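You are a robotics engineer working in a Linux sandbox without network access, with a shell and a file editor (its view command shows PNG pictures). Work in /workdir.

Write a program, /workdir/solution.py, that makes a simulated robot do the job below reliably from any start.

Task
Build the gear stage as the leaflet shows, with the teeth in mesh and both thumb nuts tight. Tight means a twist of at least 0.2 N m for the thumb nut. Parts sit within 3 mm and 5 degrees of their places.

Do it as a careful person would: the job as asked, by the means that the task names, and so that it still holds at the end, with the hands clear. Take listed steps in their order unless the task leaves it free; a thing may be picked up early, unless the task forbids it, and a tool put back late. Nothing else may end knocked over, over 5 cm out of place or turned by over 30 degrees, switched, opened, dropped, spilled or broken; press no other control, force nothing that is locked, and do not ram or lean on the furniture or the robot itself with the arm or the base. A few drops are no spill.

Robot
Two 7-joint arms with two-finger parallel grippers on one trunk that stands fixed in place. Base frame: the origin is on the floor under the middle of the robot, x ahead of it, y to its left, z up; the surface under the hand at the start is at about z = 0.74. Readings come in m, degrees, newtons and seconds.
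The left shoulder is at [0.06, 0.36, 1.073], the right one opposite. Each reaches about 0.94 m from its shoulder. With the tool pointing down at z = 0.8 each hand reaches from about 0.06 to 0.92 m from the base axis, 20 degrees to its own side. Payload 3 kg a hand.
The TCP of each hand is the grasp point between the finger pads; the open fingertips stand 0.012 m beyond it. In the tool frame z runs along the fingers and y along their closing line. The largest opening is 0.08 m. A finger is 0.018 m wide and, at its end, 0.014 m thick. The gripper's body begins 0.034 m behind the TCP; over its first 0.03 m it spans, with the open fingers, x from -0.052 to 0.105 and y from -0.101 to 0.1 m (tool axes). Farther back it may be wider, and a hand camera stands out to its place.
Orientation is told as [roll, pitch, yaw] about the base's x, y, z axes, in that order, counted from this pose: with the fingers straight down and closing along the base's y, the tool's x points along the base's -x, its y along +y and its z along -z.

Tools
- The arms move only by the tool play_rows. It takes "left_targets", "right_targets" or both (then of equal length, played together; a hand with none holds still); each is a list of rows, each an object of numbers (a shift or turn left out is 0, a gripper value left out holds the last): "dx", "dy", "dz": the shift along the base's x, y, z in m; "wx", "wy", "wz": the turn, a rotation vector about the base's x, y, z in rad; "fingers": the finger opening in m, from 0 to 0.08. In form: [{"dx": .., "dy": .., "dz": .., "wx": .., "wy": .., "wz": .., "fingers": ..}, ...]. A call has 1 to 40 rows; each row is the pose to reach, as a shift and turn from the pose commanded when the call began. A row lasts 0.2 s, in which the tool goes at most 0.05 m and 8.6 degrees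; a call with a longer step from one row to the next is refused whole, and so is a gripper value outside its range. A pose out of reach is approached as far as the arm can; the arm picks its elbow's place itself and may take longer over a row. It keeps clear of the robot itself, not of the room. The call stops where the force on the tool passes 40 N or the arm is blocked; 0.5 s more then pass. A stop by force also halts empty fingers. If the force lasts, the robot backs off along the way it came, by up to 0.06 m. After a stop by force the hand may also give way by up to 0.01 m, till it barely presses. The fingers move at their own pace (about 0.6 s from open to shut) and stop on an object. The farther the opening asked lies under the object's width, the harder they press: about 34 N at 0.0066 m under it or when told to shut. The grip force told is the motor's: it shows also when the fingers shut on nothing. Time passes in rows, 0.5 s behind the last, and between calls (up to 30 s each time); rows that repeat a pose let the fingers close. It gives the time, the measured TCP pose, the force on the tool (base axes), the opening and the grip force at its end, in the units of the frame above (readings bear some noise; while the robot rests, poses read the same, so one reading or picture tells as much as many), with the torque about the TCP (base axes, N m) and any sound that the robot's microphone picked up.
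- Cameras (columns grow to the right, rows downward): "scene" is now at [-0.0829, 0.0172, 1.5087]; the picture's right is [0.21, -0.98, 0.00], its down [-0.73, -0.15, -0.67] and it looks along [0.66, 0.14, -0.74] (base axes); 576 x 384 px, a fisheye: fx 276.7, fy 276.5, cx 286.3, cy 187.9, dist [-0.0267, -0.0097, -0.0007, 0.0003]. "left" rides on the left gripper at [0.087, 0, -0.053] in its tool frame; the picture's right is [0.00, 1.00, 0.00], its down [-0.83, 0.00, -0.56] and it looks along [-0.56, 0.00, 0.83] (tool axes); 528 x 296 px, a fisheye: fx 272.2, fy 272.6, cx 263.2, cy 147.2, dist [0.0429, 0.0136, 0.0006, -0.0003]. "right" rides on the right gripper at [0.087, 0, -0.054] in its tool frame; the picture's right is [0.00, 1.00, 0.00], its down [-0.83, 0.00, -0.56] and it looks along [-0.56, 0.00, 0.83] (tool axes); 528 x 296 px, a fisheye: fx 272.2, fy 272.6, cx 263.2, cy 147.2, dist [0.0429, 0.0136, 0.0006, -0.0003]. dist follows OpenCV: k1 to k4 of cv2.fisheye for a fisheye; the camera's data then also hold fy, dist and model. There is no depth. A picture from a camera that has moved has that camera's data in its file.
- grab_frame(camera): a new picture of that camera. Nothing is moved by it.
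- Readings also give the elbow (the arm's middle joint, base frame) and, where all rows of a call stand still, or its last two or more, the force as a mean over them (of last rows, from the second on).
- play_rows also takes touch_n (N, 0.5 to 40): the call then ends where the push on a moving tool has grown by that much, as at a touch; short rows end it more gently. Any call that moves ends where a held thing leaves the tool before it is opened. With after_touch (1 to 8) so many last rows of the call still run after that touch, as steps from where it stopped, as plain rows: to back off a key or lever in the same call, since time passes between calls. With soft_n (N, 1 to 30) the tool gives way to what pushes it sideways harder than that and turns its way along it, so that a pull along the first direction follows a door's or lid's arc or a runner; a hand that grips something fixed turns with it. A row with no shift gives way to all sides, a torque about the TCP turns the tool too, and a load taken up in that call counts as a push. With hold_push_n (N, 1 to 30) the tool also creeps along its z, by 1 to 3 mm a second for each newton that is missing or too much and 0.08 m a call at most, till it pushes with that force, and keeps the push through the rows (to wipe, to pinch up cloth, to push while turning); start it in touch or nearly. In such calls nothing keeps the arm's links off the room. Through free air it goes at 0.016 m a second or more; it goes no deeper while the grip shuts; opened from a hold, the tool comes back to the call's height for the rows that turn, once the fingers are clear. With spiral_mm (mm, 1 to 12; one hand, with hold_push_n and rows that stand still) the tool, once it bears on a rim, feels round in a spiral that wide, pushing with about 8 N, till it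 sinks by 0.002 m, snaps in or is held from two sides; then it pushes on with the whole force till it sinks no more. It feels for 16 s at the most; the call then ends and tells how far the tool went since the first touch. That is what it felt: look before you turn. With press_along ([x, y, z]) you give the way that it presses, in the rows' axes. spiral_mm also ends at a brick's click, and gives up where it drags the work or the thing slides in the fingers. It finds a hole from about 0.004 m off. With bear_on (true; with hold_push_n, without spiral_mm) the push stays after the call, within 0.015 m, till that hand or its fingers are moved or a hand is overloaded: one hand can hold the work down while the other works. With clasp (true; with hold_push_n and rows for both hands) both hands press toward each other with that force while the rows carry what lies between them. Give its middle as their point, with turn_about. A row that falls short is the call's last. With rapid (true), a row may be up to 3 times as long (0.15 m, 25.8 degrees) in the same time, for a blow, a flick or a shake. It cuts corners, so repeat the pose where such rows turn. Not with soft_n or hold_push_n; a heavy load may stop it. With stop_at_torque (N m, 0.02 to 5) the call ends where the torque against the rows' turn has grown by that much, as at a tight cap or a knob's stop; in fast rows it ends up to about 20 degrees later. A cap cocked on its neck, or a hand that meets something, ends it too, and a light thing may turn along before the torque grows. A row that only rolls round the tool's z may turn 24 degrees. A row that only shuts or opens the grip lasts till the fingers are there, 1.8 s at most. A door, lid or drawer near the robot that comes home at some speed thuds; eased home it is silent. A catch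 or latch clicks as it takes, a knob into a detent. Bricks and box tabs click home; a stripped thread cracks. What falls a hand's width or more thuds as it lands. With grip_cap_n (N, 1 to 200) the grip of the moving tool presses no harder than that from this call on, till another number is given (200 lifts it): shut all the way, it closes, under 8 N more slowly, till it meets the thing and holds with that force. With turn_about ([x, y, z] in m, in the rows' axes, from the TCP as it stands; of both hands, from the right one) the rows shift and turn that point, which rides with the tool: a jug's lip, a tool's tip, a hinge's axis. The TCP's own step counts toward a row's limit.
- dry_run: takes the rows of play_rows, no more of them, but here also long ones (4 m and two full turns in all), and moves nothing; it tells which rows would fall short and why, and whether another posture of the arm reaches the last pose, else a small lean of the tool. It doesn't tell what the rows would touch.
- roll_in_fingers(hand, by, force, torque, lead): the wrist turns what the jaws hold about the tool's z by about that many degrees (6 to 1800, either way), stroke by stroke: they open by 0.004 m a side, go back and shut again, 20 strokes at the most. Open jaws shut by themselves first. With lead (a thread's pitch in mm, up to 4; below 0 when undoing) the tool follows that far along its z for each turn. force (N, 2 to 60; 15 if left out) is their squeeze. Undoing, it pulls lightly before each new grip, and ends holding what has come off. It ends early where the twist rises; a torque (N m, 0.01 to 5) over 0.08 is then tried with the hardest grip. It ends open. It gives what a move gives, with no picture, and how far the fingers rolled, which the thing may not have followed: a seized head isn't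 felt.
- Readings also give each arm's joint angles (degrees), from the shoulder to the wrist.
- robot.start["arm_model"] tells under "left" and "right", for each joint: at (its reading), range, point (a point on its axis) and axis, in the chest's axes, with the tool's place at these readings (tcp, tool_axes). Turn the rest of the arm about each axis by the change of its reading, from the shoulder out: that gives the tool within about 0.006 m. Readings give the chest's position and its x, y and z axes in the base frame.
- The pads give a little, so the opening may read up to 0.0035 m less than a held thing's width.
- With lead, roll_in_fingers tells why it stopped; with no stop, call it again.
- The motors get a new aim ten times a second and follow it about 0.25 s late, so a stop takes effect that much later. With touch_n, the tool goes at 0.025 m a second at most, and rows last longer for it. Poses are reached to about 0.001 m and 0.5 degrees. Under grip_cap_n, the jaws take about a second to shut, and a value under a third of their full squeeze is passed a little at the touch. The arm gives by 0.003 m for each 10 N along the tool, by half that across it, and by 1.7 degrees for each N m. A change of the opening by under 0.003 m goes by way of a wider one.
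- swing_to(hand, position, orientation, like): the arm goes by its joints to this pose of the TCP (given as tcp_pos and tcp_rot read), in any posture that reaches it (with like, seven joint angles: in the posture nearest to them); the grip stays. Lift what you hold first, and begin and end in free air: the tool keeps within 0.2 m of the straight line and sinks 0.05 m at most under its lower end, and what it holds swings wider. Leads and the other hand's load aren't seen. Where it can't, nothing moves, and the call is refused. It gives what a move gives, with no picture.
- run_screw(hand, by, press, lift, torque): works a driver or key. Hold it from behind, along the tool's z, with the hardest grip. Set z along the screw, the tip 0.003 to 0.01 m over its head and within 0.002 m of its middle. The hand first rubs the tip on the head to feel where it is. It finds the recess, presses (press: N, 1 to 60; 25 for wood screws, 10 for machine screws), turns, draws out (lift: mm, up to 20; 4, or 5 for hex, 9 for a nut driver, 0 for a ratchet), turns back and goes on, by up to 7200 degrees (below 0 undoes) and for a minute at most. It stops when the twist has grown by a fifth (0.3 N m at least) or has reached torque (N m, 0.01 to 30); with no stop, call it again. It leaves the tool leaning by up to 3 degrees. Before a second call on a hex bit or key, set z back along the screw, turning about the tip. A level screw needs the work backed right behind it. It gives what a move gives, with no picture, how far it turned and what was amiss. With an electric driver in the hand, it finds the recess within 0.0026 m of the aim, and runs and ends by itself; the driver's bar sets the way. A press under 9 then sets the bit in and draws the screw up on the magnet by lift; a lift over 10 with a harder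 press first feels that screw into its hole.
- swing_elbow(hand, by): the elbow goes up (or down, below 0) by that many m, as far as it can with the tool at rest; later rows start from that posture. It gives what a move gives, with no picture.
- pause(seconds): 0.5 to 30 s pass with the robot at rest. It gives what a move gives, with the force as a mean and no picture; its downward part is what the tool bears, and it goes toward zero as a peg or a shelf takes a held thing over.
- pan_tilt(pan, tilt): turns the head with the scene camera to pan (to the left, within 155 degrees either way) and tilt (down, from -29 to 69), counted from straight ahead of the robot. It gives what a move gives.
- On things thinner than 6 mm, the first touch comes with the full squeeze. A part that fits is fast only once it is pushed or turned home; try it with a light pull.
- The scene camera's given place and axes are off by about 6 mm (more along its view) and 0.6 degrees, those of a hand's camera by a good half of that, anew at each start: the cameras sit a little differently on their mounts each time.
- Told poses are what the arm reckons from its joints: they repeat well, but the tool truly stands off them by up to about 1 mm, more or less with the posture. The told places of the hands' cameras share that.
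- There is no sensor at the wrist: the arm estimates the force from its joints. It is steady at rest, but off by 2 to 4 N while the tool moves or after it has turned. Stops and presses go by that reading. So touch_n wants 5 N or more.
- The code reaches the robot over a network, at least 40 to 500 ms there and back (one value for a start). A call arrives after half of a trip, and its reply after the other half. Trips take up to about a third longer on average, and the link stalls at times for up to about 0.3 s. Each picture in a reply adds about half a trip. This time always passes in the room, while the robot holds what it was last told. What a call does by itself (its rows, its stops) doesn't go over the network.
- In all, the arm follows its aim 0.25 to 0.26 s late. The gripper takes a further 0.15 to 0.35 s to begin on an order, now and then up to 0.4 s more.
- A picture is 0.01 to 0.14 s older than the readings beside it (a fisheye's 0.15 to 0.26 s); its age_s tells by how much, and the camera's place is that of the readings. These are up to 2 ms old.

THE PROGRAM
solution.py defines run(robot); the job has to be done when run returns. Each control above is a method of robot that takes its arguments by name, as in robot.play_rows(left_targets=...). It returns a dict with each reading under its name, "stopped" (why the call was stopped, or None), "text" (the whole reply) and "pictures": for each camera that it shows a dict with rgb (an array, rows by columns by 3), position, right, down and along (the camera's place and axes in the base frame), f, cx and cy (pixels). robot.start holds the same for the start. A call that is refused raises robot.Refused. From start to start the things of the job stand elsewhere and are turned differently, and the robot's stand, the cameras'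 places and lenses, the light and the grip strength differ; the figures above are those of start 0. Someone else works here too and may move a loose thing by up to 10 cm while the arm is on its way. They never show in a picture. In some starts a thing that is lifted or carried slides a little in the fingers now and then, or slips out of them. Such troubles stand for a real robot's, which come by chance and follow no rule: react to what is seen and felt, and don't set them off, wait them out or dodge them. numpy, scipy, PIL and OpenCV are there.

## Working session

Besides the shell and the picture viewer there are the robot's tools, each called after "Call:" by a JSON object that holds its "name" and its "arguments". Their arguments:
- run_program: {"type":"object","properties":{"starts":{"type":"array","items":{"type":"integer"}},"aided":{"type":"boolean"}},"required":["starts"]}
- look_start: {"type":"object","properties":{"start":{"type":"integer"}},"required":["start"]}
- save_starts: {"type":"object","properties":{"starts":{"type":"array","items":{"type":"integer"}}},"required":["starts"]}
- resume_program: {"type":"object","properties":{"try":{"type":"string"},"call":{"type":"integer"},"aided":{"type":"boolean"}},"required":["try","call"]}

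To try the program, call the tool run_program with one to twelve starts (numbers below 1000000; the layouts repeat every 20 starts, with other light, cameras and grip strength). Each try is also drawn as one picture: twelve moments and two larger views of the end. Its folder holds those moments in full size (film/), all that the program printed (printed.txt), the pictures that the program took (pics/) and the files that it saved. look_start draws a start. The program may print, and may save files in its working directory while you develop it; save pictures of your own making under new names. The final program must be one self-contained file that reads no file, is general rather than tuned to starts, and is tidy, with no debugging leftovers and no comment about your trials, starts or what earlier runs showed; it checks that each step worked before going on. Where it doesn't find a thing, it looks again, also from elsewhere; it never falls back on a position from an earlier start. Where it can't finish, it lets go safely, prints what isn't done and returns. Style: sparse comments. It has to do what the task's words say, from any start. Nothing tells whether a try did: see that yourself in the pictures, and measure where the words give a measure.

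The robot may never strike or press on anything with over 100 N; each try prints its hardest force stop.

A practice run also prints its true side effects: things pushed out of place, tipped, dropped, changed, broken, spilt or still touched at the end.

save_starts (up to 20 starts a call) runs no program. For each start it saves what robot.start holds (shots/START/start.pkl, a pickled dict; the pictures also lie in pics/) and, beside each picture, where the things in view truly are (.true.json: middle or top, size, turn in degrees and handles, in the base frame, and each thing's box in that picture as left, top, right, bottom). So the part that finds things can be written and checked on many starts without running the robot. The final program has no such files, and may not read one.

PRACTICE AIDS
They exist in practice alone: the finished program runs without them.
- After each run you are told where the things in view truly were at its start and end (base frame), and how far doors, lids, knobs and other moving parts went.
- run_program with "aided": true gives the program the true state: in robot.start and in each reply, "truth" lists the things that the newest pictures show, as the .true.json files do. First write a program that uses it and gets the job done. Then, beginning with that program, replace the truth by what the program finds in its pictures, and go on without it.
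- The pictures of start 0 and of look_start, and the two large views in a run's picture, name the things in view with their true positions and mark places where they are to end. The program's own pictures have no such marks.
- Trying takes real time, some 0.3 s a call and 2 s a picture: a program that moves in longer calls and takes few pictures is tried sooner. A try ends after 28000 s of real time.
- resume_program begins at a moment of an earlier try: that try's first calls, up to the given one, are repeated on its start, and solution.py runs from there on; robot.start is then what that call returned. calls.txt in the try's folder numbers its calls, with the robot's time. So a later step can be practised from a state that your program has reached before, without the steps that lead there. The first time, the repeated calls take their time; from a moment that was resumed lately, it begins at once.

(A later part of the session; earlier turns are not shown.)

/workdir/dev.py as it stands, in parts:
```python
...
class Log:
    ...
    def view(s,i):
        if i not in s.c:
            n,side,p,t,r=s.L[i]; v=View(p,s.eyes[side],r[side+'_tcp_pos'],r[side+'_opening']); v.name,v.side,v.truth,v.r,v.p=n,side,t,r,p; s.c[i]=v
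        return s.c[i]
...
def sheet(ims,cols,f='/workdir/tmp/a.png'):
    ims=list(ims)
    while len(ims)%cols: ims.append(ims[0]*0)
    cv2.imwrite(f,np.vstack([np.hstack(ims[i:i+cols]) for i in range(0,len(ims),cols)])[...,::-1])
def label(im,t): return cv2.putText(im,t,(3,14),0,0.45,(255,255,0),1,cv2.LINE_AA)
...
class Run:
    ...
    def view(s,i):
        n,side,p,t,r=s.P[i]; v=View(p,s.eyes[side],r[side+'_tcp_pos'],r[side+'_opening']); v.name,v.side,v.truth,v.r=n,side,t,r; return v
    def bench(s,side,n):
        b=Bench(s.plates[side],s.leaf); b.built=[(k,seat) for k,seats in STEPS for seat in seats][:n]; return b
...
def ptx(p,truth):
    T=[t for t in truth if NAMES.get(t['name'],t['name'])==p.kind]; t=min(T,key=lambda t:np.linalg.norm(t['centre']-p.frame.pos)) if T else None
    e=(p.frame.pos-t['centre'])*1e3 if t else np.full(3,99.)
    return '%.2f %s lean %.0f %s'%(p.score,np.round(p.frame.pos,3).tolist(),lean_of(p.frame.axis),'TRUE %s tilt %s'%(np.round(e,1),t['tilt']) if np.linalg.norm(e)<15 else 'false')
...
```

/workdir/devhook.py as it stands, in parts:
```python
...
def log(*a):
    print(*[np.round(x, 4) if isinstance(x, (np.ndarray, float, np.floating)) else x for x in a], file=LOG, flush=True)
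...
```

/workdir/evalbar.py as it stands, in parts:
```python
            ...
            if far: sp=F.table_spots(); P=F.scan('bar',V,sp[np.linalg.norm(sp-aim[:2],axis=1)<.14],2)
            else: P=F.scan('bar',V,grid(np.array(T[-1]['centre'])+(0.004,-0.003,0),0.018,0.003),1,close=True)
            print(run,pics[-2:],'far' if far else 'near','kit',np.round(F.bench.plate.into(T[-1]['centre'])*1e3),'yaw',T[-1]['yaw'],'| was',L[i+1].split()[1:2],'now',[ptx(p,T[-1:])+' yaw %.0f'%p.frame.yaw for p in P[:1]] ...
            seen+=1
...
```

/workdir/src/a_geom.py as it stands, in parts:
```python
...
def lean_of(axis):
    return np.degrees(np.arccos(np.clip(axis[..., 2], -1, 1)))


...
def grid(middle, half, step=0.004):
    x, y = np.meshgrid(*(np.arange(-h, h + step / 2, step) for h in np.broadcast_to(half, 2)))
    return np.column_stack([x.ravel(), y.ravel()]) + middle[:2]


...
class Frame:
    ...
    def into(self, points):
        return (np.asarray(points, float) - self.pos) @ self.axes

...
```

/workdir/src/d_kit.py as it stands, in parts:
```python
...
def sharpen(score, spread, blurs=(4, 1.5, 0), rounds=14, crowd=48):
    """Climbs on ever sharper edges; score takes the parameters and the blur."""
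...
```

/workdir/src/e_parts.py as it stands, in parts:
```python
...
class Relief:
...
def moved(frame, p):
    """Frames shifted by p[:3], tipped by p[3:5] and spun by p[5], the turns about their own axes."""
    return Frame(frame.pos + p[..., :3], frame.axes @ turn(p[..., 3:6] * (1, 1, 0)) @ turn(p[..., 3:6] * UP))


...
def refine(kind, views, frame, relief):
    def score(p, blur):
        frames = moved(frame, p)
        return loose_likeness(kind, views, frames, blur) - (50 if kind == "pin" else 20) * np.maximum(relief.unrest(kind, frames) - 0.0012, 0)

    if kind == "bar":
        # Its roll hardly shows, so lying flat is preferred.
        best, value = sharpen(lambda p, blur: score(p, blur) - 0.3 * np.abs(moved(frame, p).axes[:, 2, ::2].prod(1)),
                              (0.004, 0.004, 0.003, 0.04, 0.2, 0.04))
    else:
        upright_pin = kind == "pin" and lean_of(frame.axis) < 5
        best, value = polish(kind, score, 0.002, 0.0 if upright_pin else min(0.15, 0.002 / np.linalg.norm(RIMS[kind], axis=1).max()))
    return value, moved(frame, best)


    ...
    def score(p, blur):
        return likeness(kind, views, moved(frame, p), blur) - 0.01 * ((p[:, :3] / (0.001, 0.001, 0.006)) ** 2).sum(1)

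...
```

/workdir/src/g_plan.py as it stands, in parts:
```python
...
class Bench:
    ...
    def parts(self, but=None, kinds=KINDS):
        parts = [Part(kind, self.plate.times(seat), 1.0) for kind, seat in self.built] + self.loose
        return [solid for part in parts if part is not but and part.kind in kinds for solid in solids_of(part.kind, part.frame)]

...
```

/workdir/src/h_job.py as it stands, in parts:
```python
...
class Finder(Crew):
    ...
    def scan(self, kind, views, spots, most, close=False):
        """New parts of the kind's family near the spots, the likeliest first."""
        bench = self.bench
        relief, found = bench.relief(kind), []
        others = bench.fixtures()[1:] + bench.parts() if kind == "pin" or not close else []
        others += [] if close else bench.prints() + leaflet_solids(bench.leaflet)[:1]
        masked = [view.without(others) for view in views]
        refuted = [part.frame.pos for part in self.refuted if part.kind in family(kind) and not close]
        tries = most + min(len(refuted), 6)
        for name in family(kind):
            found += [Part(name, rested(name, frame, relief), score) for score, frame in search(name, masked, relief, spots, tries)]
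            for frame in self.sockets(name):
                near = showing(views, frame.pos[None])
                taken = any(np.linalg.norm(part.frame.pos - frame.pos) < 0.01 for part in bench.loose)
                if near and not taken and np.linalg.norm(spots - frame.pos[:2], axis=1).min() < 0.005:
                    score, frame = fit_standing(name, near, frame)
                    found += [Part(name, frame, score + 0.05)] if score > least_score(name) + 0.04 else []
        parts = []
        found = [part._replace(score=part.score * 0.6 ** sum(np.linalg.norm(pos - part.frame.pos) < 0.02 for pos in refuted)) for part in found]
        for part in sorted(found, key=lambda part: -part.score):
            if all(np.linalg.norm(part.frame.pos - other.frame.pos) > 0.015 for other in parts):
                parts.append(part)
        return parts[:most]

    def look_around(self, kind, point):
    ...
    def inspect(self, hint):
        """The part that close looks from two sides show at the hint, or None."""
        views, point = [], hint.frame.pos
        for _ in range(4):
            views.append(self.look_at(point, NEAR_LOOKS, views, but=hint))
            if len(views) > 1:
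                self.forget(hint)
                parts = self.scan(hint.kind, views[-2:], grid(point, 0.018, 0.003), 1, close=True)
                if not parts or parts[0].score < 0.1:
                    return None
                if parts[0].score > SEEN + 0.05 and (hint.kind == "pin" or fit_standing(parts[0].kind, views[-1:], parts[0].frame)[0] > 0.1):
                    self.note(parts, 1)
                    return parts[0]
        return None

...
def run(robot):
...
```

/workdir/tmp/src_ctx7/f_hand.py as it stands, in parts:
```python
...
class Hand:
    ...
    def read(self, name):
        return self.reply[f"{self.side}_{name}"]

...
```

Call:
{"name": "run_program", "arguments": {"starts": [83,87,84,85,86,99], "aided": true}}

```text
start 83: the program ran to its end; ended at 958 s after 486 calls; force stops 0; side effects: none; picture: runs/027_start83/film.png
truly, at the start (base frame, m): axle pin middle [0.59, 0.04, 0.778], turned -90.0 degrees; axle pin middle [0.59, 0.09, 0.778], turned -90.0 degrees; axle pin middle [0.59, 0.14, 0.778], turned -90.0 degrees; brass pinion middle [0.538, -0.07, 0.754], turned 70.0 degrees; double gear middle [0.555, 0.214, 0.755], turned 137.0 degrees; output gear middle [0.575, -0.314, 0.759], turned 100.0 degrees; short spacer middle [0.635, -0.319, 0.754], turned -40.0 degrees; short spacer middle [0.397, -0.405, 0.754], turned 159.0 degrees; long spacer middle [0.366, -0.088, 0.76], turned -170.0 degrees; bridge bar middle [0.585, -0.13, 0.765], turned -90.0 degrees; thumb nut middle [0.332, -0.22, 0.748], turned 153.0 degrees; thumb nut middle [0.655, -0.119, 0.75], turned 172.0 degrees; gear plate middle [0.455, -0.13, 0.79], turned -90.0 degrees; gear kit board middle [0.505, -0.13, 0.754], turned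 -90.0 degrees; gear stage leaflet middle [0.799, -0.175, 0.873], turned -87.0 degrees
truly, at the end (base frame, m): axle pin middle [0.455, -0.088, 0.792], turned -90.0 degrees; axle pin middle [0.455, -0.13, 0.792], turned -29.0 degrees; axle pin middle [0.455, -0.172, 0.792], turned -75.0 degrees; brass pinion middle [0.455, -0.088, 0.782], turned 116.0 degrees; double gear middle [0.455, -0.13, 0.787], turned 167.0 degrees; output gear middle [0.454, -0.172, 0.798], turned 115.0 degrees; short spacer middle [0.455, -0.13, 0.803], turned 158.0 degrees; long spacer middle [0.455, -0.088, 0.798], turned -141.0 degrees; bridge bar middle [0.546, -0.107, 0.753], turned -90.0 degrees; thumb nut middle [0.332, -0.22, 0.748], turned 153.0 degrees; thumb nut middle [0.655, -0.119, 0.75], turned 172.0 degrees
pin: the pin is not in the fingers
(drop bar)
bar: the bar is not in the fingers
bar: the fingers met something on their way down
bar: the fingers met something on their way down
(drop bar)
bar: the bar is not in the fingers
bar: the left hand cannot get at it where it lies
Stopped: the bar would not go in its place. Not in place: bar, nut, nut.
t 958 calls 486 pics 145 cpu 163 mem 599

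start 87: the program ran to its end; ended at 879 s after 469 calls; force stops 0; side effects: none; picture: runs/027_start87/film.png
truly, at the start (base frame, m): axle pin middle [0.59, 0.19, 0.778], turned -90.0 degrees; axle pin middle [0.59, 0.24, 0.778], turned -90.0 degrees; axle pin middle [0.59, 0.29, 0.778], turned -90.0 degrees; brass pinion middle [0.632, 0.146, 0.754], turned -170.0 degrees; double gear middle [0.445, 0.228, 0.759], turned -56.0 degrees; output gear middle [0.404, -0.245, 0.759], turned -144.0 degrees; short spacer middle [0.523, -0.051, 0.754], turned -176.0 degrees; short spacer middle [0.545, 0.18, 0.754], turned 55.0 degrees; long spacer middle [0.566, 0.352, 0.751], turned 140.0 degrees; bridge bar middle [0.585, 0.02, 0.765], turned -90.0 degrees; thumb nut middle [0.59, -0.308, 0.752], turned 66.0 degrees; thumb nut middle [0.328, -0.12, 0.748], turned -114.0 degrees; gear stage leaflet middle [0.798, -0.051, 0.873], turned -85.0 degrees; gear kit board middle [0.505, 0.02, 0.754], turned -90.0 degrees; gear plate middle [0.455, 0.02, 0.79], turned -90.0 degrees
truly, at the end (base frame, m): axle pin middle [0.455, 0.062, 0.792], turned -106.0 degrees; axle pin middle [0.455, 0.02, 0.792], turned -119.0 degrees; axle pin middle [0.455, -0.022, 0.792], turned -90.0 degrees; brass pinion middle [0.455, 0.062, 0.782], turned 150.0 degrees; double gear middle [0.455, 0.02, 0.787], turned -70.0 degrees; output gear middle [0.455, -0.023, 0.798], turned -125.0 degrees; short spacer middle [0.455, 0.02, 0.803], turned -167.0 degrees; long spacer middle [0.455, 0.062, 0.798], turned 155.0 degrees; bridge bar middle [0.455, 0.021, 0.814], turned -90.0 degrees; thumb nut middle [0.59, -0.308, 0.752], turned 66.0 degrees; thumb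 nut middle [0.328, -0.12, 0.748], turned -114.0 degrees
output gear: the output gear is not in the fingers
(drop bar)
bar: the bar is not in the fingers
bar: the fingers met something on their way down
(drop bar)
bar: the bar is not in the fingers
bar: the left hand cannot get at it where it lies
(drop bar)
bar: the bar is not in the fingers
bar: the fingers met something on their way down
bar: the fingers met something on their way down
Stopped: (test ends before the nuts). Not in place: nut, nut.
t 879 calls 469 pics 148 cpu 153 mem 611

start 84: the program ran to its end; ended at 1443 s after 730 calls; force stops 0; side effects: none; picture: runs/027_start84/film.png
truly, at the start (base frame, m): axle pin middle [0.54, 0.09, 0.778], turned -90.0 degrees; axle pin middle [0.54, 0.14, 0.778], turned -90.0 degrees; axle pin middle [0.54, 0.19, 0.778], turned -90.0 degrees; brass pinion middle [0.432, -0.242, 0.754], turned -80.0 degrees; double gear middle [0.448, 0.25, 0.757], turned 164.0 degrees; output gear middle [0.48, -0.418, 0.756], turned -19.0 degrees; short spacer middle [0.285, -0.128, 0.745], turned 63.0 degrees; short spacer middle [0.492, -0.181, 0.754], turned 102.0 degrees; long spacer middle [0.627, 0.183, 0.751], turned 68.0 degrees; bridge bar middle [0.535, -0.08, 0.765], turned -90.0 degrees; thumb nut middle [0.327, -0.177, 0.757], turned -179.0 degrees; thumb nut middle [0.572, -0.22, 0.757], turned -7.0 degrees; gear stage leaflet middle [0.725, -0.203, 0.873], turned -88.0 degrees; gear kit board middle [0.455, -0.08, 0.754], turned -90.0 degrees; gear plate middle [0.405, -0.08, 0.79], turned -90.0 degrees
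truly, at the end (base frame, m): axle pin middle [0.405, -0.08, 0.792], turned -120.0 degrees; axle pin middle [0.405, -0.123, 0.792], turned -54.0 degrees; brass pinion middle [0.405, -0.038, 0.782], turned -80.0 degrees; double gear middle [0.405, -0.081, 0.787], turned 136.0 degrees; output gear middle [0.406, -0.123, 0.798], turned -8.0 degrees; short spacer middle [0.405, -0.08, 0.803], turned 86.0 degrees; long spacer middle [0.405, -0.038, 0.798], turned 54.0 degrees; bridge bar middle [0.447, 0.04, 0.766], turned -88.0 degrees; thumb nut middle [0.327, -0.177, 0.757], turned -179.0 degrees; thumb nut middle [0.572, -0.22, 0.757], turned -7.0 degrees
pin: the pin is not in the fingers
pin: the left hand cannot get at it where it lies
pin: the pin is not in the fingers
pin: the pin is not in the fingers
pinion: the pinion is not in the fingers
output gear: the output gear is not in the fingers
(drop bar)
bar: the bar is not in the fingers
bar: the fingers met something on their way down
(drop bar)
bar: the bar is not in the fingers
bar: the bar is not in the fingers
bar: the bar is not in the fingers
bar: the bar is not in the fingers
bar: the bar is not in the fingers
bar: the bar is not in the fingers
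Stopped: the bar would not go in its place. Not in place: bar, nut, nut.
t 1443 calls 730 pics 254 cpu 213 mem 611

start 85: the program ran to its end; ended at 932 s after 531 calls; force stops 0; side effects: none; picture: runs/027_start85/film.png
truly, at the start (base frame, m): axle pin middle [0.54, 0.19, 0.778], turned -90.0 degrees; axle pin middle [0.54, 0.24, 0.778], turned -90.0 degrees; axle pin middle [0.54, 0.29, 0.778], turned -90.0 degrees; brass pinion middle [0.691, 0.282, 0.745], turned 111.0 degrees; double gear middle [0.42, 0.305, 0.759], turned -116.0 degrees; output gear middle [0.577, -0.291, 0.759], turned -151.0 degrees; short spacer middle [0.482, -0.127, 0.754], turned -135.0 degrees; short spacer middle [0.489, 0.158, 0.754], turned 113.0 degrees; long spacer middle [0.33, 0.31, 0.76], turned -99.0 degrees; bridge bar middle [0.535, 0.02, 0.765], turned -90.0 degrees; thumb nut middle [0.322, -0.189, 0.757], turned 77.0 degrees; thumb nut middle [0.568, -0.138, 0.757], turned 127.0 degrees; gear stage leaflet middle [0.758, 0.014, 0.873], turned -78.0 degrees; gear kit board middle [0.455, 0.02, 0.754], turned -90.0 degrees; gear plate middle [0.405, 0.02, 0.79], turned -90.0 degrees
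truly, at the end (base frame, m): axle pin middle [0.405, 0.062, 0.792], turned -105.0 degrees; axle pin middle [0.405, 0.02, 0.792], turned -119.0 degrees; axle pin middle [0.405, -0.022, 0.792], turned -95.0 degrees; double gear middle [0.405, 0.02, 0.787], turned -86.0 degrees; output gear middle [0.405, -0.023, 0.798], turned -154.0 degrees; bridge bar middle [0.405, 0.02, 0.814], turned -90.0 degrees; thumb nut middle [0.322, -0.189, 0.757], turned 77.0 degrees; thumb nut middle [0.568, -0.138, 0.757], turned 127.0 degrees
(drop bar)
bar: the bar is not in the fingers
(drop bar)
bar: the bar is not in the fingers
bar: the fingers met something on their way down
(drop bar)
bar: the bar is not in the fingers
bar: the bar is not in the fingers
bar: it stops 21 mm above its place
Stopped: (test ends before the nuts). Not in place: nut, nut.
t 932 calls 531 pics 159 cpu 161 mem 606

start 86: the program ran to its end; ended at 1065 s after 456 calls; force stops 0; side effects: none; picture: runs/027_start86/film.png
truly, at the start (base frame, m): axle pin middle [0.59, 0.04, 0.778], turned -90.0 degrees; axle pin middle [0.59, 0.09, 0.778], turned -90.0 degrees; axle pin middle [0.59, 0.14, 0.778], turned -90.0 degrees; brass pinion middle [0.42, 0.193, 0.753], turned 136.0 degrees; double gear middle [0.669, 0.169, 0.755], turned -41.0 degrees; output gear middle [0.478, -0.364, 0.759], turned -46.0 degrees; short spacer middle [0.386, -0.063, 0.754], turned 54.0 degrees; short spacer middle [0.539, -0.234, 0.754], turned 158.0 degrees; long spacer middle [0.674, -0.028, 0.748], turned -91.0 degrees; bridge bar middle [0.585, -0.13, 0.765], turned -90.0 degrees; thumb nut middle [0.637, -0.35, 0.757], turned -7.0 degrees; thumb nut middle [0.354, -0.267, 0.75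], turned 46.0 degrees; gear plate middle [0.455, -0.13, 0.79], turned -90.0 degrees; gear kit board middle [0.505, -0.13, 0.754], turned -90.0 degrees; gear stage leaflet middle [0.821, -0.133, 0.873], turned -83.0 degrees
truly, at the end (base frame, m): axle pin middle [0.456, -0.088, 0.792], turned -90.0 degrees; axle pin middle [0.455, -0.13, 0.792], turned -121.0 degrees; axle pin middle [0.455, -0.173, 0.792], turned 178.0 degrees; brass pinion middle [0.456, -0.088, 0.782], turned 162.0 degrees; double gear middle [0.455, -0.13, 0.787], turned -102.0 degrees; output gear middle [0.454, -0.173, 0.798], turned -35.0 degrees; short spacer middle [0.455, -0.13, 0.803], turned 169.0 degrees; long spacer middle [0.456, -0.088, 0.798], turned -35.0 degrees; bridge bar middle [0.387, -0.045, 0.753], turned -90.0 degrees; thumb nut middle [0.637, -0.35, 0.757], turned -7.0 degrees; thumb nut middle [0.354, -0.267, 0.75], turned 46.0 degrees
(drop bar)
bar: the bar is not in the fingers
(drop bar)
bar: the bar is not in the fingers
bar: the right hand cannot get at it where it lies
(drop bar)
bar: the bar is not in the fingers
bar: the left hand cannot get at it where it lies
Stopped: the bar would not go in its place. Not in place: bar, nut, nut.
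t 1064 calls 456 pics 137 cpu 154 mem 605

start 99: the program ran to its end; ended at 823 s after 405 calls; force stops 0; side effects: none; picture: runs/027_start99/film.png
truly, at the start (base frame, m): axle pin middle [0.69, 0.04, 0.778], turned -90.0 degrees; axle pin middle [0.69, 0.09, 0.778], turned -90.0 degrees; axle pin middle [0.69, 0.14, 0.778], turned -90.0 degrees; brass pinion middle [0.476, -0.039, 0.754], turned -89.0 degrees; double gear middle [0.539, 0.197, 0.758], turned 37.0 degrees; output gear middle [0.652, -0.443, 0.759], turned 3.0 degrees; short spacer middle [0.765, -0.346, 0.745], turned -104.0 degrees; short spacer middle [0.657, -0.367, 0.754], turned -86.0 degrees; long spacer middle [0.468, 0.106, 0.76], turned -141.0 degrees; bridge bar middle [0.685, -0.13, 0.765], turned -90.0 degrees; thumb nut middle [0.633, -0.262, 0.757], turned 132.0 degrees; thumb nut middle [0.432, -0.252, 0.748], turned 178.0 degrees; gear plate middle [0.555, -0.13, 0.79], turned -90.0 degrees; gear kit board middle [0.605, -0.13, 0.754], turned -90.0 degrees
truly, at the end (base frame, m): axle pin middle [0.555, -0.088, 0.792], turned -90.0 degrees; axle pin middle [0.554, -0.13, 0.792], turned -119.0 degrees; axle pin middle [0.555, -0.172, 0.792], turned -88.0 degrees; brass pinion middle [0.555, -0.088, 0.782], turned -75.0 degrees; double gear middle [0.554, -0.13, 0.787], turned 69.0 degrees; output gear middle [0.555, -0.172, 0.798], turned 36.0 degrees; short spacer middle [0.554, -0.13, 0.803], turned -85.0 degrees; long spacer middle [0.555, -0.088, 0.798], turned -158.0 degrees; bridge bar middle [0.625, -0.13, 0.753], turned -90.0 degrees; thumb nut middle [0.633, -0.262, 0.757], turned 132.0 degrees; thumb nut middle [0.432, -0.252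, 0.748], turned 178.0 degrees
(drop bar)
bar: the bar is not in the fingers
bar: the bar is not in the fingers
bar: the bar is not in the fingers
bar: the left hand cannot get at it where it lies
bar: the left hand cannot get at it where it lies
bar: the right hand cannot get at it where it lies
bar: the left hand cannot get at it where it lies
bar: the right hand cannot get at it where it lies
Stopped: the bar would not go in its place. Not in place: bar, nut, nut.
t 822 calls 405 pics 129 cpu 142 mem 605
```

```bash
cd /workdir && cat > barlog.sh <<'E'
#!/bin/bash
sed -n '/ATTEMPT bar/,$p' /workdir/runs/$1/log.txt | grep -v "^   #\|FIT_STANDING\|LOCATE\|FIND_PLATE\|^SCAN\|AGAIN\|KIT" | sed 's/cpu.*//; s/  */ /g' | awk '/^ bar/{if(p){next}; p=1; print; next}{p=0; print}' | cut -c1-${2:-130}
E
chmod +x barlog.sh; for s in 83 99; do echo == $s; ./barlog.sh 027_start$s | grep -v "ATTEMPT\|bar None" | head -48; done
```

```text
== 83
 bar 0.62 [ 0.5851 -0.1303 0.765 ] lean 0 err [ 0.1 -0.3 -0. ] tilt 0 
CHOOSE_GRASP right bar 0.0913 True [0. 0. 0.006] 0.042 [ 0.5851 -0.1303 0.771 ] [-0. -0. 90.0597] 
CHOOSE_GRASP right bar 0.0913 True [0. 0. 0.006] 0.042 [ 0.5851 -0.1303 0.771 ] [-0. -0. 90.0597] 
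DROP bar at kit [0.0607 0.0004 0.0983]
TROUBLE bar the bar is not in the fingers
 bar 0.60 [ 0.521 -0.1306 0.753 ] lean 0 err [-0. -0.6 -0. ] tilt 0 
 bar 0.25 [ 0.5171 -0.1327 0.7591] lean 3 err [-3.9 -2.7 6.1] tilt 0 
PLAN_SHOVE right [ 0.0615 -0.1215 0.0305] [ 0. 0. -0.2187] [0.0006 0.15 0. ] 
 bar 0.26 [ 0.5155 -0.1147 0.7597] lean 2 err [-5.5 15.3 6.7] tilt 0 
PLAN_SHOVE right [ 0.0559 -0.1229 0.0372] [ 0. 0. -2.5906] [ 0.0068 0.1498 -0. ] 
 bar 0.27 [ 0.5153 -0.1166 0.76 ] lean 4 err [-5.7 13.4 7. ] tilt 0 
PLAN_SHOVE right [ 0.0637 -0.1274 0.0305] [ 0. 0. -0.6941] [ 0.0018 0.15 -0. ] 
 bar 0.45 [ 0.5218 -0.1305 0.761 ] lean 6 err [ 0.8 -0.5 8. ] tilt 0 
PLAN_SHOVE right [0.0612 0.1003 0.0305] [ 0. 0. 179.9035] [-0.0003 -0.19 0. ] 
 bar 0.29 [ 0.5206 -0.1859 0.753 ] lean 0 err [ -0.4 -55.9 -0. ] tilt 0 
PLAN_SHOVE right [0.0671 0.0673 0.0241] [ 0. 12. 0.1345] [ 0.0004 -0.15 -0. ] 
TROUBLE bar the fingers met something on their way down
 bar 0.43 [ 0.5215 -0.1725 0.753 ] lean 0 err [ 0.5 -42.5 -0. ] tilt 0 
PLAN_SHOVE right [0.0686 0.0815 0.0241] [ 0. -12. 179.7037] [-0.0008 -0.15 0. ] 
TROUBLE bar the fingers met something on their way down
 bar 0.42 [ 0.5215 -0.1733 0.753 ] lean 0 err [ 0.5 -43.3 -0. ] tilt 0 
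PLAN_SHOVE right [ 0.0703 -0.1663 0.0241] [ 0. -12. 180.2287] [-0.0008 0.19 0. ] 
 bar 0.64 [0.5186 0.0149 0.753 ] lean 0 err [ 0.6 -0.1 -0. ] tilt 0 
CHOOSE_GRASP left bar 0.3334 True [0. 0. 0.0095] 0.042 [0.5186 0.0149 0.7625] [ 0. -0. -89.6883] 
CHOOSE_GRASP left bar 0.3334 True [0. 0. 0.0095] 0.042 [0.5186 0.0149 0.7625] [ 0. -0. -89.6883] 
DROP bar at kit [0.0037 0.0086 0.1263]
TROUBLE bar the bar is not in the fingers
 bar 0.64 [ 0.5434 -0.1086 0.753 ] lean 0 err [-0.6 -1.6 -0. ] tilt 0 
 bar 0.58 [ 0.5446 -0.1072 0.7545] lean 0 err [ 0.6 -0.2 1.5] tilt 0 
PLAN_SHOVE left None 
TROUBLE bar the left hand cannot get at it where it lies
 bar 0.41 [ 0.5489 -0.1098 0.7601] lean 4 err [ 4.9 -2.8 7.1] tilt 0 
PLAN_SHOVE left [ 0.0948 -0.1028 0.0361] [ 0. 12. -178.4989] [-0.0026 0.1 -0. ] 
 bar 0.18 [ 0.5433 -0.0254 0.7562] lean 3 err [-0.7 81.6 3.2] tilt 0 
PLAN_SHOVE right [ 0.0665 -0.0222 0.0241] [ 0. -12. 181.0598] [ 0.035 0.0006 -0. ] 
FAILED the bar would not go in its place
== 99
 bar 0.64 [ 0.6847 -0.1307 0.765 ] lean 0 err [-0.3 -0.7 -0. ] tilt 0 
CHOOSE_GRASP right bar 0.1264 True [0. 0. 0.006] 0.042 [ 0.6847 -0.1307 0.771 ] [-0. -0. 89.7882] 
CHOOSE_GRASP right bar 0.1264 True [0. 0. 0.006] 0.042 [ 0.6847 -0.1307 0.771 ] [-0. -0. 89.7882] 
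DROP bar at kit [ 0.0812 -0.0001 0.0896]
TROUBLE bar the bar is not in the fingers
 bar 0.40 [ 0.6478 -0.132 0.7575] lean 2 err [-1.2 -1. -1.5] tilt 30 
 bar 0.39 [ 0.6361 -0.1256 0.7824] lean 8 err [-12.9 5.4 23.4] tilt 30 
CHOOSE_GRASP right bar 0.2053 True [0. 0. 0.006] 0.042 [ 0.6369 -0.1256 0.7883] [ 7.7713 0.3615 89.2589] 
CHOOSE_GRASP right bar 0.2053 True [0. 0. 0.006] 0.042 [ 0.6369 -0.1256 0.7883] [ 7.7713 0.3615 89.2589] 
TROUBLE bar the bar is not in the fingers
 bar 0.20 [ 0.632 -0.1391 0.7821] lean 2 err [-17. -8.1 23.1] tilt 30 
CHOOSE_GRASP right bar 0.1663 True [0. 0. 0.006] 0.042 [ 0.638 -0.1352 0.7857] [ 4.7622 -0.0067 89.5292] 
CHOOSE_GRASP right bar 0.1663 True [0. 0. 0.006] 0.042 [ 0.638 -0.1352 0.7857] [ 4.7622 -0.0067 89.5292] 
TROUBLE bar the bar is not in the fingers
 bar 0.22 [ 0.6392 -0.1518 0.7898] lean 90 err [ -9.8 -20.8 30.8] tilt 30 
PLAN_SHOVE right [ 0.0672 -0.0355 0.0345] [ 0. 12. -0.9283] [ 0.05 -0.0008 -0. ] 
 bar 0.26 [ 0.6553 -0.1636 0.763 ] lean 90 err [ 2.3 -33.6 2. ] tilt 37 
PLAN_SHOVE right [0.0981 0.1107 0.0361] [ 0. 12. 179.7763] [-0.0006 -0.15 0. ] 
 bar 0.35 [ 0.6311 -0.1494 0.7598] lean 4 err [ -5.9 -19.4 6.8] tilt 0 
PLAN_SHOVE right [0.0587 0.0037 0.0241] [ 0. -12. 172.607] [ 0.0198 -0.0026 0. ] 
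 bar 0.68 [ 0.6469 -0.1293 0.753 ] lean 0 err [ 0.9 0.7 -0. ] tilt 0 
PLAN_SHOVE left [0.1141 0.0009 0.0241] [ 0. 12. -179.9545] [-0.02 -0. 0. ] 
 bar 0.61 [ 0.6261 -0.1296 0.753 ] lean 0 err [ 1.1 0.4 -0. ] tilt 0 
PLAN_SHOVE left None 
TROUBLE bar the left hand cannot get at it where it lies
 bar 0.65 [ 0.6265 -0.1297 0.753 ] lean 0 err [ 1.5 0.3 -0. ] tilt 0 
PLAN_SHOVE left None 
TROUBLE bar the left hand cannot get at it where it lies
 bar 0.71 [ 0.6247 -0.1297 0.753 ] lean 0 err [-0.3 0.3 -0. ] tilt 0 
PLAN_SHOVE right None 
TROUBLE bar the right hand cannot get at it where it lies
 bar 0.65 [ 0.6258 -0.1295 0.753 ] lean 0 err [ 0.8 0.5 -0. ] tilt 0 
PLAN_SHOVE left None 
TROUBLE bar the left hand cannot get at it where it lies
 bar 0.73 [ 0.6245 -0.13 0.753 ] lean 0 err [-0.5 -0. -0. ] tilt 0 
PLAN_SHOVE right None 
TROUBLE bar the right hand cannot get at it where it lies
FAILED the bar would not go in its place
```

```bash
cd /workdir && for s in 84 85 86 87; do echo == $s; ./barlog.sh 027_start$s 100 | grep -v "ATTEMPT\|bar None\|FIT_HELD" | uniq | sed 's/CHOOSE_GRASP \([a-z]*\) bar \([0-9.]*\) True.*/GRASP \1 \2/; s/TROUBLE bar/T/; s/PLAN_SHOVE/SHOVE/' | tail -n +3 | head -30; done
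```

```text
== 84
DROP bar at kit [0.0692 0.0002 0.0947]
T the bar is not in the fingers
 bar 0.79 [ 0.474 -0.08 0.753] lean 0 err [ 0. 0. -0.] tilt 0 
 bar 0.28 [ 0.472 -0.076 0.7596] lean 2 err [-2. 4. 6.6] tilt 0 
SHOVE left [0.0647 0.1275 0.0309] [0. 0. 1.1092] [ 0.0029 -0.15 -0. ] 
 bar 0.41 [ 0.4707 -0.0796 0.7602] lean 5 err [-3.3 0.4 7.2] tilt 0 
SHOVE right [ 0.0692 -0.1238 0.0225] [ 0. 0. 180.1069] [-0.0001 0.05 0. ] 
 bar 0.38 [ 0.4769 -0.0331 0.761 ] lean 0 err [ 2.9 -2.1 8. ] tilt 0 
SHOVE right [ 0.0841 -0.0764 0.0321] [ 0. 12. 0.3496] [-0.0012 0.19 -0. ] 
 bar 0.54 [ 0.4733 -0.0173 0.753 ] lean 0 err [-0.7 13.7 -0. ] tilt 0 
SHOVE right [ 0.0691 -0.0607 0.0225] [ 0. 0. 179.9274] [ 0.0002 0.15 -0. ] 
T the fingers met something on their way down
 bar 0.70 [ 0.4738 -0.03 0.753 ] lean 0 err [-0.2 1. -0. ] tilt 0 
SHOVE left [ 0.069 -0.0735 0.0225] [ 0. 0. -179.8187] [-0.0005 0.15 -0. ] 
 bar 0.73 [0.4737 0.1188 0.753 ] lean 0 err [-0.3 0.8 -0. ] tilt 0 
GRASP left 0.3309
DROP bar at kit [0.038 0.1084 0.116 ]
T the bar is not in the fingers
 bar 0.72 [0.4471 0.04 0.7667] lean 7 err [0.1 0. 0.7] tilt 7 
 bar 0.16 [0.4452 0.0335 0.7743] lean 3 err [-1.8 -6.5 8.3] tilt 7 
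GRASP left 1.7647
T the bar is not in the fingers
 bar 0.31 [0.452 0.0383 0.775 ] lean 0 err [ 5. -1.7 9. ] tilt 7 
GRASP left 1.8377
T the bar is not in the fingers
 bar 0.33 [0.4522 0.039 0.775 ] lean 0 err [ 5.2 -1. 9. ] tilt 7 
GRASP left 1.0327
T the bar is not in the fingers
 bar 0.33 [0.4523 0.0382 0.775 ] lean 0 err [ 5.3 -1.8 9. ] tilt 7 
GRASP left 1.2218
== 85
DROP bar at kit [ 0.1214 -0.0011 0.0727]
T the bar is not in the fingers
 bar 0.61 [0.5358 0.0195 0.765 ] lean 0 err [ 0.8 -0.5 -0. ] tilt 0 
GRASP right 0.1466
DROP bar at kit [ 0.0522 -0.0008 0.102 ]
T the bar is not in the fingers
 bar 0.71 [0.4677 0.0208 0.753 ] lean 0 err [ 0.7 0.8 -0. ] tilt 0 
 bar 0.28 [0.4708 0.0219 0.759 ] lean 4 err [3.8 1.9 6. ] tilt 0 
SHOVE right [ 0.0679 -0.1217 0.0347] [0. 0. 2.1665] [-0.0057 0.1499 -0. ] 
 bar 0.21 [0.468 0.0362 0.76 ] lean 4 err [ 1. 16.2 7. ] tilt 0 
SHOVE right [0.0649 0.0809 0.0241] [ 0. -12. 180.267] [ 0.0007 -0.15 0. ] 
T the fingers met something on their way down
 bar 0.45 [0.4671 0.007 0.753 ] lean 0 err [ 0.1 -13. -0. ] tilt 0 
SHOVE right [ 0.0643 -0.1359 0.0241] [ 0. 12. 0.2312] [-0.0006 0.15 -0. ] 
 bar 0.58 [0.466 0.1561 0.753 ] lean 0 err [-0. 1.1 -0. ] tilt 0 
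GRASP left 0.3224
DROP bar at kit [0.0383 0.0855 0.1144]
T the bar is not in the fingers
 bar 0.47 [0.4606 0.1244 0.7576] lean 2 err [ 1.6 0.4 -2.4] tilt 33 
 bar 0.27 [0.4661 0.122 0.7697] lean 0 err [ 7.1 -2. 9.7] tilt 33 
GRASP left 1.6254
T the bar is not in the fingers
 bar 0.55 [0.4618 0.0206 0.753 ] lean 0 err [ 0.8 -0.4 -0. ] tilt 0 
 bar 0.48 [0.4618 0.0213 0.7514] lean 3 err [ 0.8 0.3 -1.6] tilt 0 
SHOVE left [0.0595 0.124 0.0241] [ 0. -12. -180.0119] [-0. -0.15 -0. ] 
 bar 0.53 [ 0.4623 -0.1284 0.753 ] lean 0 err [ 1.3 -0.4 -0. ] tilt 0 
GRASP left 0.3742
T it stops 21 mm above its place
 bar 0.46 [0.4018 0.2606 0.753 ] lean 0 err [ 0.8 0.6 -0. ] tilt 0 
GRASP left 0.3481
== 86
DROP bar at kit [0. 0. 0.124]
T the bar is not in the fingers
 bar 0.58 [ 0.5144 -0.1305 0.7618] lean 13 err [ 0.4 -0.5 -1.2] tilt 14 
 bar 0.65 [ 0.5139 -0.1302 0.7621] lean 13 err [-0.1 -0.2 -0.9] tilt 14 
SHOVE right [0.0396 0.1224 0.0381] [-0. 12. 13.8127] [ 0.0358 -0.1457 -0. ] 
 bar 0.51 [ 0.547 -0.2558 0.753 ] lean 0 err [ 10. -40.8 -0. ] tilt 0 
GRASP right 0.3116
DROP bar at kit [ 0.072 -0.0976 0.0925]
T the bar is not in the fingers
 bar 0.73 [ 0.5295 -0.1981 0.7523] lean 2 err [-0.5 -0.1 -0.7] tilt 0 
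 bar 0.25 [ 0.5256 -0.194 0.7601] lean 3 err [-4.4 4. 7.1] tilt 0 
SHOVE right None 
T the right hand cannot get at it where it lies
 bar 0.43 [ 0.5289 -0.1981 0.7511] lean 1 err [-1.1 -0.1 -1.9] tilt 0 
SHOVE left [0.0625 0.0559 0.0225] [0. 0. 9.6285] [ 0.0084 -0.0493 0. ] 
 bar 0.42 [ 0.525 -0.2362 0.7708] lean 90 err [-12. 8.8 17.8] tilt 0 
SHOVE right [0.0518 0.0164 0.0388] [0. 0. 9.0038] [ 0.0297 -0.1877 -0. ] 
 bar 0.75 [ 0.5357 -0.246 0.753 ] lean 0 err [-1.3 -1. -0. ] tilt 0 
GRASP right 0.4548
DROP bar at kit [0. 0. 0.1275]
T the bar is not in the fingers
 bar 0.82 [ 0.3867 -0.1296 0.7529] lean 3 err [-0.3 -0.6 -0.1] tilt 0 
SHOVE left [-0.0561 -0.1025 0.0391] [ 0. 0. -179.7012] [-0.001 0.19 -0. ] 
 bar 0.21 [ 0.3867 -0.185 0.7573] lean 4 err [ -0.3 -56. 4.3] tilt 0 
SHOVE left None 
T the left hand cannot get at it where it lies
 bar 0.48 [ 0.3802 -0.16 0.761 ] lean 0 err [ -6.8 -31. 8. ] tilt 0 
SHOVE right [-0.0737 0.0934 0.0305] [ 0. 0. -0.5418] [-0.0014 -0.15 0. ] 
 bar 0.25 [ 0.3885 -0.1761 0.7593] lean 4 err [ 1.5 -47.1 6.3] tilt 0 
SHOVE right [-0.0673 -0.1377 0.0225] [0. 0. 0.2682] [-0.0005 0.1 0. ] 
== 87
DROP bar at kit [0.0173 0.0003 0.1167]
T the bar is not in the fingers
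 bar 0.53 [0.5123 0.022 0.7642] lean 15 err [ 1.3 -0. 1.2] tilt 15 
 bar 0.15 [0.5221 0.0233 0.7807] lean 0 err [11.1 1.3 17.7] tilt 15 
SHOVE left [0.0315 0.1041 0.0378] [ 0. 0. 14.5296] [ 0.0376 -0.1452 -0. ] 
T the fingers met something on their way down
 bar 0.57 [0.5117 0.022 0.7624] lean 13 err [-0.3 -0. -0.6] tilt 15 
SHOVE left [0.0267 0.1223 0.0392] [-0. 12. 14.4535] [ 0.0374 -0.1453 -0. ] 
 bar 0.37 [ 0.5498 -0.1019 0.753 ] lean 0 err [ 11.8 -40.9 -0. ] tilt 0 
GRASP left 0.4037
DROP bar at kit [ 0.0746 -0.094 0.0925]
T the bar is not in the fingers
 bar 0.69 [ 0.5318 -0.0468 0.753 ] lean 0 err [ 0.8 0.2 -0. ] tilt 0 
 bar 0.29 [ 0.5304 -0.0446 0.7557] lean 0 err [-0.6 2.4 2.7] tilt 0 
SHOVE left None 
T the left hand cannot get at it where it lies
 bar 0.29 [ 0.5303 -0.0533 0.761 ] lean 0 err [-0.7 -6.3 8. ] tilt 0 
SHOVE right [0.0622 0.0489 0.0321] [ 0. 12. 11.0129] [ 0.0287 -0.1472 0. ] 
 bar 0.32 [ 0.5372 -0.072 0.753 ] lean 0 err [ 6.2 -25. -0. ] tilt 0 
GRASP right 1.5593
DROP bar at kit [ 0.0615 -0.0872 0.0954]
T the bar is not in the fingers
 bar 0.62 [ 0.522 -0.0186 0.7532] lean 3 err [ 0. -0.6 0.2] tilt 0 
 bar 0.30 [ 0.5157 -0.022 0.7649] lean 4 err [-6.3 -4. 11.9] tilt 0 
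SHOVE right [ 0.0669 -0.1652 0.0346] [0. 0. 3.0362] [-0.0101 0.1897 -0. ] 
 bar 0.06 [0.5192 0.0295 0.7609] lean 5 err [-2.8 47.5 7.9] tilt 0 
SHOVE right [0.0667 0.0293 0.0241] [ 0. -12. 182.4879] [ 0.0065 -0.1499 -0. ] 
T the fingers met something on their way down
 bar 0.35 [ 0.5239 -0.0603 0.753 ] lean 0 err [ 1.9 -42.3 -0. ] tilt 0 
SHOVE right [0.0651 0.0428 0.0241] [-0. 12. 2.9906] [ 0.0078 -0.1498 0. ] 
```

```bash
cd /workdir && python3 - <<'E'
s=open('src/e_parts.py').read()
old='''        best, value = sharpen(lambda p, blur: score(p, blur) - 0.3 * np.abs(moved(frame, p).axes[:, 2, ::2].prod(1)),
'''
new='''        best, value = sharpen(lambda p, blur: score(p, blur) - 0.3 * np.abs(moved(frame, p).axes[:, 2, ::2].prod(1)).clip(0, 0.1),
'''
assert old in s; s=s.replace(old,new)
open('src/e_parts.py','w').write(s)
s=open('src/h_job.py').read()
old='''            if all(np.linalg.norm(part.frame.pos - other.frame.pos) > 0.015 for other in parts):
                parts.append(part)
        return parts[:most]
'''
new='''            if all(np.linalg.norm(part.frame.pos - other.frame.pos) > 0.015 for other in parts):
                parts.append(part)
        return parts[:1 if kind == "bar" else most]
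'''
assert old in s; s=s.replace(old,new)
old='''grid(point, 0.018, 0.003), 1, close=True)
'''
new='''grid(point, *reach), 1, close=True)
'''
assert old in s; s=s.replace(old,new)
old='''        views, point = [], hint.frame.pos
'''
new='''        views, point, reach = [], hint.frame.pos, (0.1, 0.005) if hint.kind == "bar" else (0.018, 0.003)
'''
assert old in s; s=s.replace(old,new)
open('src/h_job.py','w').write(s)
s=open('evalbar.py').read()
s=s.replace("grid(np.array(T[-1]['centre'])+(0.004,-0.003,0),0.018,0.003)","grid(aim,0.1,0.005)")
s=s.replace("print(run,pics[-2:],'far' if far else 'near','kit',np.round(F.bench.plate.into(T[-1]['centre'])*1e3),'yaw',T[-1]['yaw'],'| was',L[i+1].split()[1:2],'now',[ptx(p,T[-1:])+' yaw %.0f'%p.frame.yaw for p in P[:1]],'%.1fs'%(time.time()-t))",
"""p=P[0]; e=(p.frame.pos-T[-1]['centre'])*1e3; tl=min(T[-1]['tilt'],180-T[-1]['tilt']); good=np.linalg.norm(e)<2.5 and abs(lean_of(p.frame.axis)-tl)<4
            print('ok' if good else 'BAD',run[-2:],pics[-2:],'far' if far else 'near',np.round(F.bench.plate.into(T[-1]['centre'])*1e3),'%.2f'%p.score,np.round(e,1),'lean %.0f/%d'%(lean_of(p.frame.axis),tl),'%.0fs'%(time.time()-t))""")
open('evalbar.py','w').write(s)
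E
export OMP_NUM_THREADS=1 OPENBLAS_NUM_THREADS=1; (N=9 python3 evalbar.py 027_start83 027_start84 027_start85 > tmp/e1.txt 2>&1 & N=9 python3 evalbar.py 027_start86 027_start87 027_start99 > tmp/e2.txt 2>&1; wait); cat tmp/e1.txt tmp/e2.txt | grep -c ^ok; cat tmp/e1.txt tmp/e2.txt | grep -v ^ok; cat tmp/e?.txt | grep ^ok | awk '{print $NF}' | sort | uniq -c | tr '\n' ' '
```

```text
46
BAD 83 [82, 83] near [66.  0. 13.] 0.46 [ 1.1 41.8 -0. ] lean 0/0 1s
BAD 83 [88, 89] near [66.  0. 13.] 0.47 [-0.6 42.  -0. ] lean 0/0 1s
BAD 84 [213, 214] near [70. -0. 13.] 0.46 [  0.  -20.5  -0. ] lean 0/0 2s
BAD 84 [215, 216] far [70. -0. 13.] 0.67 [-0.2  1.1 -1.2] lean 9/0 4s
BAD 84 [221, 222] near [70. 49. 13.] 0.36 [-1.5 83.7 -0. ] lean 0/0 0s
BAD 84 [223, 224] far [70. 49. 13.] 0.50 [ 0.8 42.1 -0. ] lean 0/0 3s
BAD 85 [76, 77] near [62. -1. 13.] 0.47 [-2.8 44.2 -0. ] lean 0/0 1s
BAD 85 [78, 79] far [62. -1. 13.] 0.72 [ 2.4  3.1 -0. ] lean 0/0 4s
BAD 85 [80, 81] near [62. -1. 13.] 0.52 [ 0.9 -9.4 -0. ] lean 0/0 3s
BAD 85 [91, 92] far [ 54. 103.  20.] 0.47 [ 1.6  0.4 -2.4] lean 2/33 7s
BAD 86 [91, 92] near [  83. -114.   13.] 0.47 [  6.2 -41.1  -0. ] lean 0/0 2s
BAD 87 [90, 91] near [ 83. -81.  13.] 0.40 [  4.9 -14.6  -0. ] lean 0/0 4s
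BAD 99 [65, 66] near [94. -1. 19.] 0.52 [-0.9 86.2  1.9] lean 19/30 5s
BAD 99 [75, 76] far [94. -1. 19.] 0.68 [-1.1  0.4 -0.6] lean 22/30 6s
      1 10s       1 11s       1 3s       7 4s      18 5s       9 6s       1 7s       4 8s       4 9s 
```

```bash
cd /workdir && python3 - <<'E'
from dev import *
ims=[]
for run,js in (('027_start83',(82,83)),('027_start84',(223,224)),('027_start85',(80,81)),('027_start85',(91,92))):
    R=Run(run)
    for j in js:
        v=R.view(j); im=v.image*np.uint8(v.open)[...,None]; ims.append(label(cv2.resize(np.ascontiguousarray(im[::-1,::-1]),None,fx=.5,fy=.5,interpolation=cv2.INTER_AREA),run[-2:]+' %d'%j))
sheet(ims,4)
E
```

```text
(no output)
```

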